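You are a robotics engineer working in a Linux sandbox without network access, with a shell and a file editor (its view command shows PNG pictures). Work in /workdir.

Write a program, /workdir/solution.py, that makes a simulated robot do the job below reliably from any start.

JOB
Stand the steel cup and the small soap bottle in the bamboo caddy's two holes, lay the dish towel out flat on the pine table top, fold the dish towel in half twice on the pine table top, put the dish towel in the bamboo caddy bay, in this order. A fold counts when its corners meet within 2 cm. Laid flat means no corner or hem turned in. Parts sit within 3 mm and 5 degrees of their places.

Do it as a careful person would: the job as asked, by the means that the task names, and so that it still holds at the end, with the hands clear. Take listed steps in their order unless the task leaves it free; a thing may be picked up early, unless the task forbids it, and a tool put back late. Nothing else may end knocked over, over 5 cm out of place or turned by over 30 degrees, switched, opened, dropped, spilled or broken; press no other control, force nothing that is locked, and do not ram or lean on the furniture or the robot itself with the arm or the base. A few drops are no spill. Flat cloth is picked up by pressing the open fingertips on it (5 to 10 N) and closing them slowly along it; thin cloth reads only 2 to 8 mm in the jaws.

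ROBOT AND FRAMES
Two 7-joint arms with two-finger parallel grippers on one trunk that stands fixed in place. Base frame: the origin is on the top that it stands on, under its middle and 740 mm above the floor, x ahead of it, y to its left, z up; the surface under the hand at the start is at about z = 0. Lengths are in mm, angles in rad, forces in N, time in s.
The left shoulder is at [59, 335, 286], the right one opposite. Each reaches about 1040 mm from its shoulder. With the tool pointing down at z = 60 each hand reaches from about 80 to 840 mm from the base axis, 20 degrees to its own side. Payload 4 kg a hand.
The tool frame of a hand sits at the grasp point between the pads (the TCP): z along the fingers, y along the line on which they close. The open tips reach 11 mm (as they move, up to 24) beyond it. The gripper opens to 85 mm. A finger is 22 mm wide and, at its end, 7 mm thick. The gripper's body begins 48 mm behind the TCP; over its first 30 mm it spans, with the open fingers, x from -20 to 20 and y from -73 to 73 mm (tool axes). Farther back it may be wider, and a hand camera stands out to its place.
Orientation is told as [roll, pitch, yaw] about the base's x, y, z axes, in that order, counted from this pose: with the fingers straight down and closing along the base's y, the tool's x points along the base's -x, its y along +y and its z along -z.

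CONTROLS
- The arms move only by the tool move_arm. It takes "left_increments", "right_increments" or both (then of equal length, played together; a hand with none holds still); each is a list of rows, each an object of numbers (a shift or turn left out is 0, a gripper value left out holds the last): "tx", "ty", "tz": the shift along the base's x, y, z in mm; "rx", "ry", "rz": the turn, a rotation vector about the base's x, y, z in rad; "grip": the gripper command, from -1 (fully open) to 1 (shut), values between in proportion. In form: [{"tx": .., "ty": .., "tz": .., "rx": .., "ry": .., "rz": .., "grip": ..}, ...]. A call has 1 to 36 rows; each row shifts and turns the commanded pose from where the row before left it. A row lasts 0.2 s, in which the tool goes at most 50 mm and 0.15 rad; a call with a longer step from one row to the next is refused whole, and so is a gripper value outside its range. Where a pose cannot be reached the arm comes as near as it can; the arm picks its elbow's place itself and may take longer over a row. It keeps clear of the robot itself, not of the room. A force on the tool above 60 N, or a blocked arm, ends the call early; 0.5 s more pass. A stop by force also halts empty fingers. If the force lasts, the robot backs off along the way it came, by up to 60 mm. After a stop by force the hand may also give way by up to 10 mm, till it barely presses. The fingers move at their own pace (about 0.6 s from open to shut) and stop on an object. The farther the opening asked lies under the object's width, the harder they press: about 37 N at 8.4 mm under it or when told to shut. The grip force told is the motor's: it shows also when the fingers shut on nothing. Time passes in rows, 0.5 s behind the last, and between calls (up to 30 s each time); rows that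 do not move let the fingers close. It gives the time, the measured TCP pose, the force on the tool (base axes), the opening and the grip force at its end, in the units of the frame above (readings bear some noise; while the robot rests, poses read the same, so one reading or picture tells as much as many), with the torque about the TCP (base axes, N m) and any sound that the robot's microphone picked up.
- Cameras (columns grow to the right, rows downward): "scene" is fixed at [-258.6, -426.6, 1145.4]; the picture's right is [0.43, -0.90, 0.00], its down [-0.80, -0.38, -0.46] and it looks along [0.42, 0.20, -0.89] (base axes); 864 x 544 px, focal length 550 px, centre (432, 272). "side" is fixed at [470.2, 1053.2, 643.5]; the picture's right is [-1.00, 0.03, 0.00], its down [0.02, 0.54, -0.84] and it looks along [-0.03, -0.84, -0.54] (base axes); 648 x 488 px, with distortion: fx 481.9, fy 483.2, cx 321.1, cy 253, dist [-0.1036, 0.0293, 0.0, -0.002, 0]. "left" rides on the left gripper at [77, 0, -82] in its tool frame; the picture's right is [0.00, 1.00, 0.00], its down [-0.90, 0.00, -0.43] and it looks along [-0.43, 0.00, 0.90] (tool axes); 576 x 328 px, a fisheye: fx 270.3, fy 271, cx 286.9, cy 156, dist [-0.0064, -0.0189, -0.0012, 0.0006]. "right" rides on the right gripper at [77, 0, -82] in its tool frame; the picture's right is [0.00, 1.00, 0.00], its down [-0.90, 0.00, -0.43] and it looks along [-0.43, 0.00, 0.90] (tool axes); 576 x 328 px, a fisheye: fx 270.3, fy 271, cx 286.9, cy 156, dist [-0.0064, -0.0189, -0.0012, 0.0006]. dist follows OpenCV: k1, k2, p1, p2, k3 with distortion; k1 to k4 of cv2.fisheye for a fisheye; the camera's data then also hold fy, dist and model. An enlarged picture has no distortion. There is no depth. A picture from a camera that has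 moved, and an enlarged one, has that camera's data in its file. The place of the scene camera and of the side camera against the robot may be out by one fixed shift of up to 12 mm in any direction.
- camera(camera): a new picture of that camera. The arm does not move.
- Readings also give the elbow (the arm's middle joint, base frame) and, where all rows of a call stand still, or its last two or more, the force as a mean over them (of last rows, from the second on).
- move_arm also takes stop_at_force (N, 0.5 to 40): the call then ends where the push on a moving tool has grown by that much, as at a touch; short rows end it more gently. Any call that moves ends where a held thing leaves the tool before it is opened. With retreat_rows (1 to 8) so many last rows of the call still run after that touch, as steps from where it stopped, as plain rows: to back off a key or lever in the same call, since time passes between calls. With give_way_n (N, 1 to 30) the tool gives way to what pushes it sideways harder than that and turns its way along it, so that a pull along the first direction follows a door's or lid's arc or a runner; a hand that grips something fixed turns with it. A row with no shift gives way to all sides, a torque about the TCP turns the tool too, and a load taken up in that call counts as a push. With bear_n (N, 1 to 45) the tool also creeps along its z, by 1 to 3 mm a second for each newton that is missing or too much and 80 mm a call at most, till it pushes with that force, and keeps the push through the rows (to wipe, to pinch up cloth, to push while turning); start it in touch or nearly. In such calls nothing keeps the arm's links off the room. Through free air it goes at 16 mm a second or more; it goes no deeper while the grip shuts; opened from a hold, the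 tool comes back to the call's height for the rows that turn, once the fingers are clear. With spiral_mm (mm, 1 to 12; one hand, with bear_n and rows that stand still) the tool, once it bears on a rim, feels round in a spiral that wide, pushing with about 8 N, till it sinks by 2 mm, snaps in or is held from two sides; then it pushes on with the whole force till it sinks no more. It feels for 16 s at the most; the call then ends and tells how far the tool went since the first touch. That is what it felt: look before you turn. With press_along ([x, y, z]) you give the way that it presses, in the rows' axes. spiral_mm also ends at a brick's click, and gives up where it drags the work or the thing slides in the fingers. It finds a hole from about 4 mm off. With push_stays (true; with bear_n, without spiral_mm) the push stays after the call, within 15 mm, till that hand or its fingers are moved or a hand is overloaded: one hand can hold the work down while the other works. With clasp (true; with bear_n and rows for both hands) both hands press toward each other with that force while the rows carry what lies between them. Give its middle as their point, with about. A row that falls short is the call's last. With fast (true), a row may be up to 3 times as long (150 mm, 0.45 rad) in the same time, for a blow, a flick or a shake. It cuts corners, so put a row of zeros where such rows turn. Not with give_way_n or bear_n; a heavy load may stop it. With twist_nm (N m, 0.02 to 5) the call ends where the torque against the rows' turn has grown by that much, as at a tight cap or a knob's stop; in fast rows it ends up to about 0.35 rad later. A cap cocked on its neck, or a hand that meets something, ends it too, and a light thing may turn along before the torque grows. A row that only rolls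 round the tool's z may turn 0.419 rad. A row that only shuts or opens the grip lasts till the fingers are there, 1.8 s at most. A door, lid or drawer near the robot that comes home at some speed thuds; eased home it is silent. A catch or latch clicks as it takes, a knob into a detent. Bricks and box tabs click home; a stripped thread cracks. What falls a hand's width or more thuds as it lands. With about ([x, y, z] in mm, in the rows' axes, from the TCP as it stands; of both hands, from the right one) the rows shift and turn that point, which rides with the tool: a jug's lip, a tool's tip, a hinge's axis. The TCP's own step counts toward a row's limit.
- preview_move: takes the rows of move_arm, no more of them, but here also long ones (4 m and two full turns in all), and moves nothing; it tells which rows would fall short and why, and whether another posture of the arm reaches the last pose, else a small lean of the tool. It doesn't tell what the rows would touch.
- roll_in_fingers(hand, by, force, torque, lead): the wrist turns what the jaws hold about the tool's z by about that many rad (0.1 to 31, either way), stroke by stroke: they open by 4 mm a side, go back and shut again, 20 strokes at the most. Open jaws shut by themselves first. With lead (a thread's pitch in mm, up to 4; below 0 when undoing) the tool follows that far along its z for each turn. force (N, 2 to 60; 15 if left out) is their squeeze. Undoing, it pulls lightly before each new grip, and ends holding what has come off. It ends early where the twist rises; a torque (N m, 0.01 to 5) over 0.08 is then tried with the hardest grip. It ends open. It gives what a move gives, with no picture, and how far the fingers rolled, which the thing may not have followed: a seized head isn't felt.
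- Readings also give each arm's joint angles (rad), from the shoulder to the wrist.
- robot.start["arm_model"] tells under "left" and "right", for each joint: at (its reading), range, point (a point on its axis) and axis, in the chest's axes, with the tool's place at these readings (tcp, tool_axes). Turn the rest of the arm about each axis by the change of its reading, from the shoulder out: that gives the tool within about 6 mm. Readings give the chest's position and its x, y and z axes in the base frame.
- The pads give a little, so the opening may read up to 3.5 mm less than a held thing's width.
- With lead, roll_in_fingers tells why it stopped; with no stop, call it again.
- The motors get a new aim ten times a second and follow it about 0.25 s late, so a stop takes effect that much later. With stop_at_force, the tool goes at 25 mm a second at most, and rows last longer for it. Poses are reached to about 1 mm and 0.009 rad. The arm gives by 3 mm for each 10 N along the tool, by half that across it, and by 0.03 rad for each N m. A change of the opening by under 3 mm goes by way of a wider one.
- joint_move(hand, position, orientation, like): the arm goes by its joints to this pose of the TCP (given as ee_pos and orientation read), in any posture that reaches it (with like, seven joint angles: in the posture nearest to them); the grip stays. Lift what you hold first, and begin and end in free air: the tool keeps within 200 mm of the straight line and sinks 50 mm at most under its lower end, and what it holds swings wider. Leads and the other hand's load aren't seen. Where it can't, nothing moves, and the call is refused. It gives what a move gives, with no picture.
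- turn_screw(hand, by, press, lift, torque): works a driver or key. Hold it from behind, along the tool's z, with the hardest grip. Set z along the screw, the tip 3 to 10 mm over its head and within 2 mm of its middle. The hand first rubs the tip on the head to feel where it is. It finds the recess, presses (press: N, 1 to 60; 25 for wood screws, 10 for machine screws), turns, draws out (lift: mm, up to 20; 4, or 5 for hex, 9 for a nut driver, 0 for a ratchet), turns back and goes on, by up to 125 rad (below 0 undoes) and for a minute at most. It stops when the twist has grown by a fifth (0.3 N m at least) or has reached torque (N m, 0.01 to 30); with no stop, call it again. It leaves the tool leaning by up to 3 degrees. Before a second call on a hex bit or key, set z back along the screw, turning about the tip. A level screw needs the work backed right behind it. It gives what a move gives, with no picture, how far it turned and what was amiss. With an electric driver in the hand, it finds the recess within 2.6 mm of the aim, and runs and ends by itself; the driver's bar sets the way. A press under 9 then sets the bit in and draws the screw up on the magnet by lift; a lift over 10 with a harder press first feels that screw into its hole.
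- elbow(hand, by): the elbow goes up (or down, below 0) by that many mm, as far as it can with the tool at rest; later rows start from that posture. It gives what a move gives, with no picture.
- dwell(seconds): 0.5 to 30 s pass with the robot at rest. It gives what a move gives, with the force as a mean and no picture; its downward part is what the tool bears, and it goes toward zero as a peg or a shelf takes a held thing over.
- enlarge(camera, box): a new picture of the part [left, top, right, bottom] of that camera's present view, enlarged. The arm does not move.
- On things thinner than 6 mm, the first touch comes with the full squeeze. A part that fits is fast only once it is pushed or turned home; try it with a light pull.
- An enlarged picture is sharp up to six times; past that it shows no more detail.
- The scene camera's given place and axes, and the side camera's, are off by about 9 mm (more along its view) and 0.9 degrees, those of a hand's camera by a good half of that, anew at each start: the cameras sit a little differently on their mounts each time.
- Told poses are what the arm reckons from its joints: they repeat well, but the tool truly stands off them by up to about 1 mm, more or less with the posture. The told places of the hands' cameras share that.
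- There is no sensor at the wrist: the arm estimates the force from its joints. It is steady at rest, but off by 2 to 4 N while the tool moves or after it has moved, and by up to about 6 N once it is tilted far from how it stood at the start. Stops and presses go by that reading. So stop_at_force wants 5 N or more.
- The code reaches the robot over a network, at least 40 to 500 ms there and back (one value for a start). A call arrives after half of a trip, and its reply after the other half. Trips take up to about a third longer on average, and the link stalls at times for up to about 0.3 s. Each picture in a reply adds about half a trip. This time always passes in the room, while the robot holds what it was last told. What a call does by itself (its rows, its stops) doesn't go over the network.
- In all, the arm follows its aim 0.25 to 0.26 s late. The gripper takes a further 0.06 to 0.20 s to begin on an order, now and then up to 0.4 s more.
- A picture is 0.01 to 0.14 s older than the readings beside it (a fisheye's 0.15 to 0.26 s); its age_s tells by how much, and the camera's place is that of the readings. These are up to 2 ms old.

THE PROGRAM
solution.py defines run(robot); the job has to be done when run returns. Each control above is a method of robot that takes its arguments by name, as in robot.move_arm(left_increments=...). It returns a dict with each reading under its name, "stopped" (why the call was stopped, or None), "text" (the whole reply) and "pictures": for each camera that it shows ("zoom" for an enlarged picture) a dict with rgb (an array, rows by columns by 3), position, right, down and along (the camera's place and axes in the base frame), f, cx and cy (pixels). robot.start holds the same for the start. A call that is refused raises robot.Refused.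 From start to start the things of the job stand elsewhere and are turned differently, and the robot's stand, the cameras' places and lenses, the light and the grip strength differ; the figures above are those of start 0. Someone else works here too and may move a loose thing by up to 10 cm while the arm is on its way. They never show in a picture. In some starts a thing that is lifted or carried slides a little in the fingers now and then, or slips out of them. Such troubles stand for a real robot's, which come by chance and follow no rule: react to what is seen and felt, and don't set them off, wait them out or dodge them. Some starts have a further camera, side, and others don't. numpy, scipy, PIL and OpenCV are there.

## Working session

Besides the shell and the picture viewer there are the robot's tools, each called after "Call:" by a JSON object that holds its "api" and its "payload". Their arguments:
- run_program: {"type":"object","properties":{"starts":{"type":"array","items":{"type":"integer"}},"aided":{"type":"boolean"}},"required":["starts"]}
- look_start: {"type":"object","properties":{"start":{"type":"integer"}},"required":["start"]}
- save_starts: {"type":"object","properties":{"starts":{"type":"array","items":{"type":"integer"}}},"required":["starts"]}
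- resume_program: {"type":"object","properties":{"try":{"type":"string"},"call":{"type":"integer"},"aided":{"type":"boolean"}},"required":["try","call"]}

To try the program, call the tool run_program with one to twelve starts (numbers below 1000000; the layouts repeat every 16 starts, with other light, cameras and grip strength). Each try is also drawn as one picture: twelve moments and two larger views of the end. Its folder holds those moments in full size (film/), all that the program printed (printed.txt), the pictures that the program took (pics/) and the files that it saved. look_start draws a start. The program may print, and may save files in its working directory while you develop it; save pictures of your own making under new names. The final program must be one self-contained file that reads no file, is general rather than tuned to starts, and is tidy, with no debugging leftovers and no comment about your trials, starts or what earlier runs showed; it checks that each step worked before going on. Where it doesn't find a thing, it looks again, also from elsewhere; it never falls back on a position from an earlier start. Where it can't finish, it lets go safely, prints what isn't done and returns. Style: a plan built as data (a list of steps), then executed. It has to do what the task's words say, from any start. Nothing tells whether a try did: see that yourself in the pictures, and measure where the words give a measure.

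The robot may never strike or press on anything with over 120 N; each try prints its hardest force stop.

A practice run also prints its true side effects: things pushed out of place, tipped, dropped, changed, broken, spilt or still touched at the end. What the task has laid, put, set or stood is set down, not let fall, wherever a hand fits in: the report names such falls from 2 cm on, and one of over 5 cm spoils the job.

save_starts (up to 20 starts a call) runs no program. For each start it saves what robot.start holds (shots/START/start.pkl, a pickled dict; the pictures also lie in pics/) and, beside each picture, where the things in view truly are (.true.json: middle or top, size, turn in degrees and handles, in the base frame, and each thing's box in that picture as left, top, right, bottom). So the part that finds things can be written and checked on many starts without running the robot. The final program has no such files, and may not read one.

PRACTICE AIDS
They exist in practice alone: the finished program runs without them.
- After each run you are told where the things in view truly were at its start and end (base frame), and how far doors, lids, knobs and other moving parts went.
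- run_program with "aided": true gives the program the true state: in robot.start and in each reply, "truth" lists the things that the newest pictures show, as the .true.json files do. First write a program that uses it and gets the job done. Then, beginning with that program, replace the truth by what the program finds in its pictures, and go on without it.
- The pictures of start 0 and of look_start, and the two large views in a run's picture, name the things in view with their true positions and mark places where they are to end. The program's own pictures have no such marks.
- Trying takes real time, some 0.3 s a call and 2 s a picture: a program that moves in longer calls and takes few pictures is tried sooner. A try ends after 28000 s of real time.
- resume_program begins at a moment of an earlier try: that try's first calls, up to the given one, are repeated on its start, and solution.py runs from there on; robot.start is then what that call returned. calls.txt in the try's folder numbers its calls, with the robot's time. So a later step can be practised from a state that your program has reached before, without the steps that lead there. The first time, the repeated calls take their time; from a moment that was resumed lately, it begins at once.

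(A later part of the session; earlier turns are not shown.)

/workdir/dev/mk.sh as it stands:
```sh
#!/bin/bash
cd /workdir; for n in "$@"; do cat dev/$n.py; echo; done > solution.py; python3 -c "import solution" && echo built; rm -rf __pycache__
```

```bash
cd /workdir && cat dev/b.sh && wc -l dev/p?_*.py && cat dev/p0_head.py dev/p1_motion.py
```

```text
#!/bin/bash
cd /workdir; dev/mk.sh p0_head p1_motion p2_view p3_find p4_cloth p5_eyes p6_vessel p7_towel p8_fold p9_job devlib dv "$@"
   105 dev/p0_head.py
   418 dev/p1_motion.py
   392 dev/p1_v1.py
   412 dev/p1_v2.py
   216 dev/p2_view.py
   214 dev/p3_find.py
   166 dev/p3_v1.py
   184 dev/p4_cloth.py
   157 dev/p4_old.py
   185 dev/p5_eyes.py
   148 dev/p5_v1.py
   162 dev/p5_v2.py
   157 dev/p6_v1.py
   166 dev/p6_v2.py
   205 dev/p6_vessel.py
   287 dev/p7_old.py
   484 dev/p7_towel.py
   447 dev/p7_v10.py
   456 dev/p7_v11.py
   459 dev/p7_v2.py
   559 dev/p7_v3.py
   382 dev/p7_v4.py
   386 dev/p7_v5.py
   408 dev/p7_v6.py
   421 dev/p7_v7.py
   427 dev/p7_v8.py
   412 dev/p7_v9.py
   199 dev/p8_fold.py
   188 dev/p8_v1.py
   169 dev/p8_v10.py
   187 dev/p8_v2.py
   262 dev/p8_v3.py
   203 dev/p8_v4.py
   168 dev/p8_v5.py
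   152 dev/p8_v6.py
   185 dev/p8_v7.py
   207 dev/p8_v8.py
   211 dev/p8_v9.py
    63 dev/p9_job.py
 10609 total
"""Stow the cup and the soap bottle in the caddy, then spread, fold and stow the dish towel.

Lengths are in mm and angles in rad, in the robot's base frame.
"""
from contextlib import contextmanager, suppress
from dataclasses import dataclass, field
from functools import partial
from itertools import combinations, product
from typing import Callable

import cv2
import numpy as np
from scipy import ndimage
from scipy.optimize import least_squares, minimize
from scipy.spatial.transform import Rotation

HANDS = ("left", "right")
SIDES = {"left": 1.0, "right": -1.0}
UP, AHEAD, LEFT = np.array([0.0, 0.0, 1.0]), np.array([1.0, 0.0]), np.array([0.0, 1.0])


class Trouble(Exception):
    """A step did not work out."""


# ---------------------------------------------------------------- geometry

def unit(v):
    v = np.asarray(v, float)
    return v / np.maximum(np.linalg.norm(v, axis=-1, keepdims=True), 1e-9)


def dist(a, b):
    return float(np.linalg.norm(np.subtract(a, b)))


def at(xy, z):
    return np.array([xy[0], xy[1], z], float)


def bearing(v):
    return float(np.arctan2(v[1], v[0]))


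def toward(angle):
    return np.array([np.cos(angle), np.sin(angle)])


def across(v):
    return np.array([-v[1], v[0]], float)


def wrap(angle):
    return (angle + np.pi) % (2 * np.pi) - np.pi


def turn(rotvec):
    return Rotation.from_rotvec(rotvec).as_matrix()


def turn_between(a, b):
    return Rotation.from_matrix(b @ np.swapaxes(a, -1, -2)).as_rotvec()


def grip_frame(heading, lean=0.0):
    """Fingers down, the camera's side at `heading`, the fingertips swung to that side by `lean`."""
    return turn(UP * heading) @ np.diag([1.0, -1.0, -1.0]) @ turn([0.0, lean, 0.0])


def tipped(frame, direction, angle):
    """The frame with its fingertips swung by `angle` toward a level direction."""
    return turn(at(across(unit(direction)), 0) * -angle) @ frame


@dataclass
class Pose:
    p: np.ndarray
    R: np.ndarray
    gap: float = None

    def shifted(self, by, gap=None):
        return Pose(self.p + np.asarray(by, float), self.R, gap)

    def at_height(self, z, gap=None):
        return Pose(at(self.p, z), self.R, gap)


def steps_between(a, b, stride, swing):
    spin = np.linalg.norm(turn_between(a.R, b.R))
    return max(1, int(np.ceil(dist(a.p, b.p) / stride)), int(np.ceil(spin / swing)))


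def blend(a, b, count):
    spin = turn_between(a.R, b.R)
    return [Pose(a.p + (b.p - a.p) * k / count, turn(spin * k / count) @ a.R, b.gap)
            for k in range(1, count + 1)]


def densify(path, stride=45.0, swing=0.2):
    dense = [path[0]]
    for a, b in zip(path, path[1:]):
        dense += blend(a, b, steps_between(a, b, stride, swing))
    return dense


# ---------------------------------------------------------------- the arms and the room

TIME_LIMIT = 620.0
FULL_GAP = 85.0
MOST_TWIST = 1.9
ARM_BALLS, CAREFUL_ROWS = 8, 7
STILL = {"tx": 0.0}
JOINT_MARGINS = np.array([0.25, 0.25, 0.25, 0.04, 0.25, 0.2, 0.25])
HAND_BALLS = np.array([
    [0, 0, -68, 36], [0, 0, -110, 42], [0, 0, -160, 48], [0, 0, -215, 48], [0, 0, -265, 48],
    [77, 0, -86, 22], [45, 0, -115, 22], [55, 25, -165, 26], [55, -25, -165, 26],
    [0, -14, -40, 17], [0, 14, -40, 17], [0, -4, 6, 11], [0, 4, 6, 11]], float)
NO_LOAD = HAND_BALLS[0]
FINGER_SIDES = np.r_[np.zeros(len(HAND_BALLS) - 3), -1, 1, -1, 1]
MAST_BALLS = np.array([[-0.27 * max(z - 130, 0), 0, z, 45] for z in range(40, 760, 70)]
                      + [[-113, 0, 830, 75]], float)


class Chain:
    """The kinematics of one arm, for many postures at once."""

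    def __init__(self, model, chest):
        self.zero = np.array(model["at"])
        self.low, self.high = np.array(model["range"]).T
        self.points = np.array(model["point"]) + chest
        self.axes = unit(model["axis"])
        self.skew = np.cross(np.eye(3), self.axes[:, None, :])
        self.tcp = np.array(model["tcp"]) + chest
        self.tool = Rotation.from_matrix(np.array(model["tool_axes"]).T).as_matrix()
        self.load = NO_LOAD

    def forward(self, q):
        change = (q - self.zero)[..., None, None]
        local = np.eye(3) + np.sin(change) * self.skew + (1 - np.cos(change)) * (self.skew @ self.skew)
        R, shift = np.tile(np.eye(3), (len(q), 1, 1)), np.zeros((len(q), 3))
        points, axes = np.empty((2, len(q), 7, 3))
        for j, point in enumerate(self.points):
            points[:, j], axes[:, j] = R @ point + shift, R @ self.axes[j]
            R = R @ local[:, j]
            shift = points[:, j] - R @ point
        return points, axes, R @ self.tcp + shift, R @ self.tool

    def solve(self, q, pose, rounds):
        """Least-norm steps toward a pose, as the arm takes them; gives postures and misses in mm."""
        for k in range(rounds + 1):
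            points, axes, tcp, R = self.forward(q)
            error = np.hstack([(pose.p - tcp) / 1000, turn_between(R, pose.R)])
            if k == rounds:
                break
            J = np.concatenate([np.cross(axes, tcp[:, None] - points) / 1000, axes], axis=2)
            gram = np.swapaxes(J, 1, 2) @ J + 2e-4 * np.eye(6)
            step = (J @ np.linalg.solve(gram, error[..., None]))[..., 0]
            q = q + step / np.maximum(1, np.abs(step).max(axis=1, keepdims=True) / 0.5)
        return q, np.linalg.norm(error * [1000, 1000, 1000, 200, 200, 200], axis=1)

    def postures(self, pose):
        """Postures that reach a pose, with the elbow swung from one side over the top to the other."""
        shoulder, wrist = self.points[1], pose.p - dist(self.tcp, self.points[5]) * pose.R[:, 2]
        upper, fore = dist(self.points[3], shoulder), dist(self.points[5], self.points[3])
        line, span = unit(wrist - shoulder), dist(wrist, shoulder)
        along, top = (upper ** 2 - fore ** 2 + span ** 2) / (2 * span), unit(UP - line[2] * line)
        around = toward(np.linspace(-1.4, 1.4, 29)).T @ [top, np.cross(line, top)]
        elbows = shoulder + along * line + np.sqrt(max(upper ** 2 - along ** 2, 1)) * around
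        q = np.tile([0, 0.6, 0, 1.5, 0, 1.0, 0], (len(elbows), 1))
        for j in range(7):
            points, axes, _, R = self.forward(q)
            have, want = ((points[:, 3] - shoulder, elbows - shoulder), (points[:, 5] - points[:, 3], wrist - points[:, 3]),
                          (R[..., 2], pose.R[:, 2]), (R[..., 0], pose.R[:, 0]))[j // 2]
            have, want = np.cross(axes[:, j], have), np.cross(axes[:, j], want)
            q[:, j] += np.arctan2((np.cross(have, want) * axes[:, j]).sum(axis=1), (have * want).sum(axis=1))
        q, miss = self.solve(q, pose, 4)
        q = wrap(np.r_[q[miss < 1], q[miss < 1] * [1, -1, 1, 1, 1, 1, 1] + [np.pi, 0, np.pi, 0, 0, 0, 0]])
        return q[(self.slack(q) > 0) & (np.abs(q[:, 2]) < MOST_TWIST)]

    def slack(self, q):
        """How far the joints stay from where the arm begins to dodge their ends."""
        return (np.minimum(q - self.low, self.high - q) - JOINT_MARGINS).min(axis=1)

    def follow(self, q, poses):
        """The postures that the arm passes along poses (poses, postures, joints), and its worst misses."""
        trail, miss = [], 0
        for pose in poses:
            q, off = self.solve(q, pose, 2)
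            trail.append(q)
            miss = np.maximum(miss, off)
        return np.array(trail), miss

    def balls(self, q, gap):
        """Balls that cover the arm and its load: middles (postures, balls, 3) and radii; the last four are the fingers."""
        points, _, tcp, R = self.forward(q)
        shoulder, elbow, wrist = points[:, 1], points[:, 3], points[:, 5]
        links = [shoulder + (elbow - shoulder) * k for k in (0.4, 0.6, 0.8, 1.0)]
        links += [elbow + (wrist - elbow) * k for k in (0.25, 0.5, 0.75, 1.0)]
        parts = np.r_[[self.load], HAND_BALLS]
        hand = parts[:, :3] + np.reshape(gap, (-1, 1, 1)) / 2 * FINGER_SIDES[:, None] * [0, 1, 0]
        middles = np.concatenate([np.stack(links, 1), tcp[:, None] + hand @ np.swapaxes(R, 1, 2)], axis=1)
        return middles, np.r_[52, 52, 54, 58, 52, 48, 48, 54, parts[:, 3]]


@dataclass
class Room:
    """The two walls at the table, the wall cabinet with its lamp over it, and what stands on it."""
    back: float
    right: float
    things: dict = field(default_factory=dict)

    CABINET_DEPTH, CABINET_HEIGHT = 402.0, 676.0
    LAMP_FROM_WALL, LAMP_HALF, LAMP_HEIGHT = 360.0, 25.0, 660.0
    DOOR_FROM_CORNER, DOOR_FRAME = 630.0, 30.0

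    def clearance(self, middles, radii, but=None):
        """How far each ball keeps from the room; the last four, the fingers, may touch the table."""
        x, y, z = np.moveaxis(middles, -1, 0)
        under, before = self.CABINET_HEIGHT - z, self.back - self.CABINET_DEPTH - x
        beside, behind = y - self.right - self.DOOR_FRAME, x - self.back + self.DOOR_FROM_CORNER
        lamp = outside(self.LAMP_HEIGHT - z, np.abs(self.back - self.LAMP_FROM_WALL - x) - self.LAMP_HALF)
        gaps = [self.back - x, y - self.right, outside(under, before), outside(beside, behind), lamp]
        for middle, axis, half, rounding, top in (self.things[name] for name in self.things if name != but):
            off = middles[..., :2] - middle
            level = outside(np.abs(off @ axis) - half[0], np.abs(off @ across(axis)) - half[1]) - rounding
            gaps.append(outside(level, z - top))
        free = np.min(gaps, axis=0) - radii
        free[:, :-4] = np.minimum(free[:, :-4], z[:, :-4] - radii[:-4])
        return free

    def put(self, name, middle, top, half=(0, 0), axis=(1, 0), rounding=0.0):
        self.things[name] = (np.array(middle[:2], float), np.array(axis, float), half, rounding, top)


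def outside(a, b):
    """The signed distance from a corner whose faces lie at the signed distances a and b."""
    return np.hypot(np.maximum(a, 0), np.maximum(b, 0)) + np.minimum(np.maximum(a, b), 0)


def ball_gap(middles, radii, others, other_radii):
    """How far each ball keeps from all the others."""
    apart = np.linalg.norm(middles[..., :, None, :] - others[..., None, :, :], axis=-1)
    return (apart - radii[:, None] - other_radii).min(axis=-1)


class Body:
    """Moves the two arms and keeps them clear of the room."""

    def __init__(self, robot):
        self.robot, self.state, self.room, self.target = robot, robot.start, None, None
        chest = np.array(robot.start["chest position"])
        self.chains = {hand: Chain(robot.start["arm_model"][hand], chest) for hand in HANDS}
        self.random = np.random.default_rng(0)

    def pose(self, hand):
        R = Rotation.from_euler("xyz", self.state[hand + "_orientation"]).as_matrix() @ np.diag([-1.0, 1, -1])
        return Pose(np.array(self.state[hand + "_ee_pos"], float), R)

    def joints(self, hand):
        return np.array([self.state[hand + "_joint angles"]], float)

    def gap(self, hand):
        return self.state[hand + "_finger_gap"]

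    def force(self, hand):
        return np.array(self.state[hand + "_wrist_force"], float)

    def time_left(self):
        return TIME_LIMIT - (self.state["time_s"] - self.robot.start["time_s"])

    def call(self, control, **arguments):
        try:
            self.state = getattr(self.robot, control)(**arguments)
        except self.robot.Refused as refusal:
            raise Trouble(f"{control} was refused: {refusal}") from refusal
        return self.state["stopped"]

    def balls(self, hand):
        return self.chains[hand].balls(self.joints(hand), self.gap(hand))

    def clearance(self, hand, q, gap=None, alone=False):
        """How far an arm's balls keep from the room, the mast and, unless `alone`, the other arm and the target."""
        middles, radii = self.chains[hand].balls(q, self.gap(hand) if gap is None else gap)
        free = np.minimum(self.room.clearance(middles, radii, self.target if alone else None),
                          ball_gap(middles, radii, MAST_BALLS[:, :3], MAST_BALLS[:, 3]) - 10)
        if not alone:
            free = np.minimum(free, ball_gap(middles, radii, *self.balls(other_hand(hand))) - 10)
        return free

    def gaps(self, hand, poses):
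        gaps = [self.gap(hand)]
        for pose in poses:
            gaps.append(gaps[-1] if pose.gap is None else pose.gap)
        return np.array(gaps[1:], float)

    def rate(self, hand, q, path, later=()):
        """The merit of each posture for a path, and for poses to come `later`, when the other arm has moved.

        Below zero it will not do.
        """
        chain, poses = self.chains[hand], densify([*path, *later])
        trail, miss = chain.follow(q, poses)
        flat, gaps = trail.reshape(-1, 7), np.repeat(self.gaps(hand, poses), len(q))
        now = len(densify(path)) * len(q)
        free = self.clearance(hand, flat[:now], gaps[:now])
        if later:
            free = np.r_[free, self.clearance(hand, flat[now:], gaps[now:], alone=True)]
        points, _, tcp, _ = chain.forward(flat)
        own_side = SIDES[hand] * points[:, 3, 1] - np.minimum(SIDES[hand] * tcp[:, 1] - 120, 190)
        merit = np.min([free.min(axis=1), own_side, 600 * chain.slack(flat)], axis=0).reshape(trail.shape[:2]).min(axis=0)
        return np.minimum(np.minimum(merit, 150 - 50 * miss), 40.0)

    def best_posture(self, hand, path, later=()):
        q = self.chains[hand].postures(path[0])
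        if not len(q):
            return -1000.0, None
        merit = self.rate(hand, q, path, later)
        best = np.argmax(merit - 2 * np.abs(q[:, 2]) - 2 * np.abs(q - self.joints(hand)).sum(axis=1))
        return float(merit[best]), q[best]

    def choose(self, hand, plans, enough=20.0):
        """Of plans (path, later poses, ...), the first that leaves enough room, or else the roomiest."""
        best = (0.0, None)
        for plan in plans:
            merit = self.best_posture(hand, *plan[:2])[0]
            if merit > best[0]:
                best = (merit, plan)
            if merit >= enough:
                break
        return best[1]

    def go_to_any(self, hand, poses):
        """Go to one of these poses, if possible to one of the first few by a straight move; False if to none."""
        poses = list(poses)
        for pose in poses[:32]:
            if self.can_glide(hand, [pose], (), 12.0):
                self.move({hand: [pose]}, rest=2)
                return True
        plan = self.choose(hand, (([pose], ()) for pose in poses))
        if plan:
            self.reach(hand, *plan)
        return plan is not None

    def reach(self, hand, path, later=()):
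        """Go through free air to the start of a path, in a posture that suits all of it."""
        merit, goal = self.best_posture(hand, path, later)
        if merit < 0:
            raise Trouble(f"the {hand} hand has no room at {np.round(path[0].p)}")
        if not self.can_glide(hand, path, later, min(merit, 20.0) - 3):
            self.swing(hand, goal)
        self.move({hand: path[:1]}, rest=2)

    def can_glide(self, hand, path, later, merit):
        """Whether a straight move of the tool is clear and leaves a posture that suits the path."""
        here, q = self.pose(hand), self.joints(hand)
        if np.linalg.norm(turn_between(here.R, path[0].R)) > 2.6:
            return False
        if self.rate(hand, q, [here, path[0]])[0] < max(min(merit, self.clearance(hand, q).min() - 3), 0):
            return False
        q = self.chains[hand].follow(q, densify([here, path[0]]))[0][-1]
        return self.rate(hand, q, path, later)[0] >= max(merit, 0) and abs(q[0, 2]) < MOST_TWIST

    def swing(self, hand, goal):
        """Go by the joints to a posture; where the robot declines a way, try another."""
        for attempt in range(6):
            try:
                for q in self.route(hand, self.joints(hand)[0], goal, detour=attempt > 0):
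                    _, _, tcp, R = self.chains[hand].forward(q[None])
                    angles = Rotation.from_matrix(R[0] @ np.diag([-1.0, 1, -1])).as_euler("xyz")
                    stopped = self.call("joint_move", hand=hand, position=tcp[0].tolist(),
                                        orientation=angles.tolist(), like=q.tolist())
                    if stopped or np.abs(self.joints(hand) - q).max() > 0.35:
                        raise Trouble(f"the {hand} arm left its way: {stopped}")
                return
            except Trouble:
                if attempt == 5:
                    raise

    def route(self, hand, start, goal, detour):
        """Postures to pass on a clear way between two postures, the goal included."""
        chain, ends = self.chains[hand], np.array([start, goal])
        at_ends, lowest = self.clearance(hand, ends) - 3, min(*chain.forward(ends)[2][:, 2], 90.0) - 5

        def clear(a, b, margin, steps=12):
            trail = np.linspace(*np.broadcast_arrays(a, b), steps, axis=1).reshape(-1, 7)
            away = np.linalg.norm(trail[:, None] - ends, axis=-1, keepdims=True)
            needed = np.minimum((at_ends + 12 * away).min(axis=1), margin)
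            good = (self.clearance(hand, trail) >= needed).all(axis=1) & (chain.forward(trail)[2][:, 2] >= lowest)
            return good.reshape(-1, steps).all(axis=1)

        if not detour and clear(ends[:1], ends[1:], 15, 24)[0]:
            return self.hops(chain, start, goal)
        for spread, count, margin in ((0.25, 100, 15), (0.5, 300, 15), (0.3, 300, 5), (0.7, 800, 5), (0.5, 800, 0)):
            vias = start + (goal - start) * self.random.random((count, 1)) + spread * self.random.normal(size=(count, 7))
            vias = np.clip(vias, chain.low + JOINT_MARGINS, chain.high - JOINT_MARGINS)
            vias = vias[clear(vias, vias, margin, 1)]
            firsts, lasts = (vias[clear(end, vias, margin)] for end in ends)
            ways = np.array([(start, a, b, goal) for a, b in product(firsts[:100], lasts[:100])]).reshape(-1, 4, 7)
            legs = np.linalg.norm(np.diff(ways, axis=1), axis=-1)
            ways = ways[np.argsort((legs + (legs > 0)).sum(axis=1))[:300]]
            for way in ways[clear(ways[:, 1], ways[:, 2], margin)]:
                if clear(way[:-1], way[1:], margin - 3, 30).all():
                    return [q for a, b in zip(way, way[1:]) if dist(a, b) for q in self.hops(chain, a, b)]
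        raise Trouble(f"the {hand} arm finds no clear way")

    @staticmethod
    def hops(chain, a, b):
        """Cuts a straight way of the joints into hops over which the tool strays little."""
        for count in range(1, 9):
            tcp = chain.forward(np.linspace(a, b, 2 * count + 1))[2]
            if np.linalg.norm(tcp[1::2] - (tcp[:-1:2] + tcp[2::2]) / 2, axis=1).max() < 45:
                break
        return list(np.linspace(a, b, count + 1)[1:])

    def lay_out(self, paths, stride=45.0, swing=0.14):
        """The poses of both hands, row by row, from where they stand."""
        poses = {hand: [self.pose(hand)] for hand in paths}
        for goals in zip(*paths.values()):
            count = max(steps_between(poses[hand][-1], goal, stride, swing) for hand, goal in zip(paths, goals))
            for hand, goal in zip(paths, goals):
                poses[hand] += blend(poses[hand][-1], goal, count)
        return poses

    def snag(self, hand, poses, leeway=5.0):
        """Why a hand cannot go along these poses, if there is a reason."""
        trail, miss = self.chains[hand].follow(self.joints(hand), poses)
        free = self.clearance(hand, trail[:, 0], self.gaps(hand, poses), alone=True).min(axis=1)
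        if miss[0] > 8:
            return f"the {hand} hand would fall short"
        if free.min() < min(free[0], 0) - leeway:
            return f"the {hand} arm would touch something near {np.round(poses[np.argmin(free)].p)}"
        return None

    def objection(self, poses):
        """Why the hands should not go along these poses, if there is a reason."""
        balls = {hand: self.balls(hand) for hand in HANDS}
        for hand, way in poses.items():
            snag = self.snag(hand, way)
            if snag:
                return snag
            trail = self.chains[hand].follow(self.joints(hand), way)[0]
            balls[hand] = self.chains[hand].balls(trail[:, 0], self.gaps(hand, way))
        apart = ball_gap(*balls["left"], *balls["right"]).min(axis=1)
        return "the arms would meet" if apart.min() < min(apart[0], 8) - 4 else None

    def try_moves(self, ways, count=None, **options):
        """Leads each hand along the first `count` poses of the first of its ways that is clear; False if one has none."""
        paths = {hand: next((path for leeway, path in product((1.0, 4.0), ways[hand])
                             if not self.snag(hand, densify([self.pose(hand), *path]), leeway)), None) for hand in ways}
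        if not all(paths.values()) or self.objection(self.lay_out(paths)):
            return False
        self.move({hand: path[:count] for hand, path in paths.items()}, **options)
        return True

    def move_somehow(self, choices, count=None, **options):
        """Makes the first of these moves that can be made."""
        if not any(self.try_moves(ways, count, **options) for ways in choices):
            raise Trouble("the arms have no room to go on")

    def move(self, paths, stride=45.0, swing=0.14, rest=0, **options):
        """Lead one hand or both through poses; with options, tells why the move was stopped, if it was.

        Where an elbow has little room, the way is checked anew every few rows from where the arm has put it.
        """
        poses = self.lay_out(paths, stride, swing)
        while True:
            objection = self.objection(poses)
            if objection:
                raise Trouble(objection)
            count = len(next(iter(poses.values()))) - 1
            last = bool(options) or count <= CAREFUL_ROWS + 2 or not any(map(self.cramped, poses.items()))
            count = count if last else CAREFUL_ROWS
            stopped = self.play({hand: [row_between(a, b) for a, b in zip(way[:count], way[1:])] + [STILL] * rest * last
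                                 for hand, way in poses.items()}, **options)
            if options:
                return stopped
            if stopped:
                raise Trouble(stopped)
            for hand, way in poses.items():
                if dist(self.pose(hand).p, way[count].p) > 12:
                    raise Trouble(f"the {hand} hand fell short of {np.round(way[count].p)}")
            if last:
                return None
            poses = {hand: way[count:] for hand, way in poses.items()}

    def cramped(self, way):
        """Whether an arm's elbow comes near to the room, or its wrist so straight that the elbow's way is in doubt."""
        hand, poses = way
        trail = self.chains[hand].follow(self.joints(hand), poses)[0][:, 0]
        middles, radii = self.chains[hand].balls(trail, FULL_GAP)
        free = self.room.clearance(middles[:, :ARM_BALLS], radii[:ARM_BALLS])
        return (free < np.where(np.abs(trail[:, 5]).min() < 0.5, 70, 18)).any()

    def play(self, rows, **options):
        for first in range(0, len(next(iter(rows.values()))), 36):
            chunk = {hand + "_increments": r[first:first + 36] for hand, r in rows.items()}
            stopped = self.call("move_arm", **chunk, **options)
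            if stopped:
                return stopped
        return None

    def set_gap(self, hands, gap):
        self.play({hand: [{"grip": grip_for(gap)}] for hand in hands})


def row_between(a, b):
    row = dict(zip(("tx", "ty", "tz", "rx", "ry", "rz"), np.r_[b.p - a.p, turn_between(a.R, b.R)].tolist()))
    return row if b.gap is None else {**row, "grip": grip_for(b.gap)}


def tip_reach(gap):
    """How far the fingertips reach beyond the TCP."""
    return 11 + 13.5 * np.sqrt(1 - np.clip(gap / FULL_GAP, 0, 1) ** 2)


def grip_for(gap):
    return float(np.clip(1 - 2 * gap / FULL_GAP, -1, 1))


def other_hand(hand):
    return HANDS[1 - HANDS.index(hand)]
```

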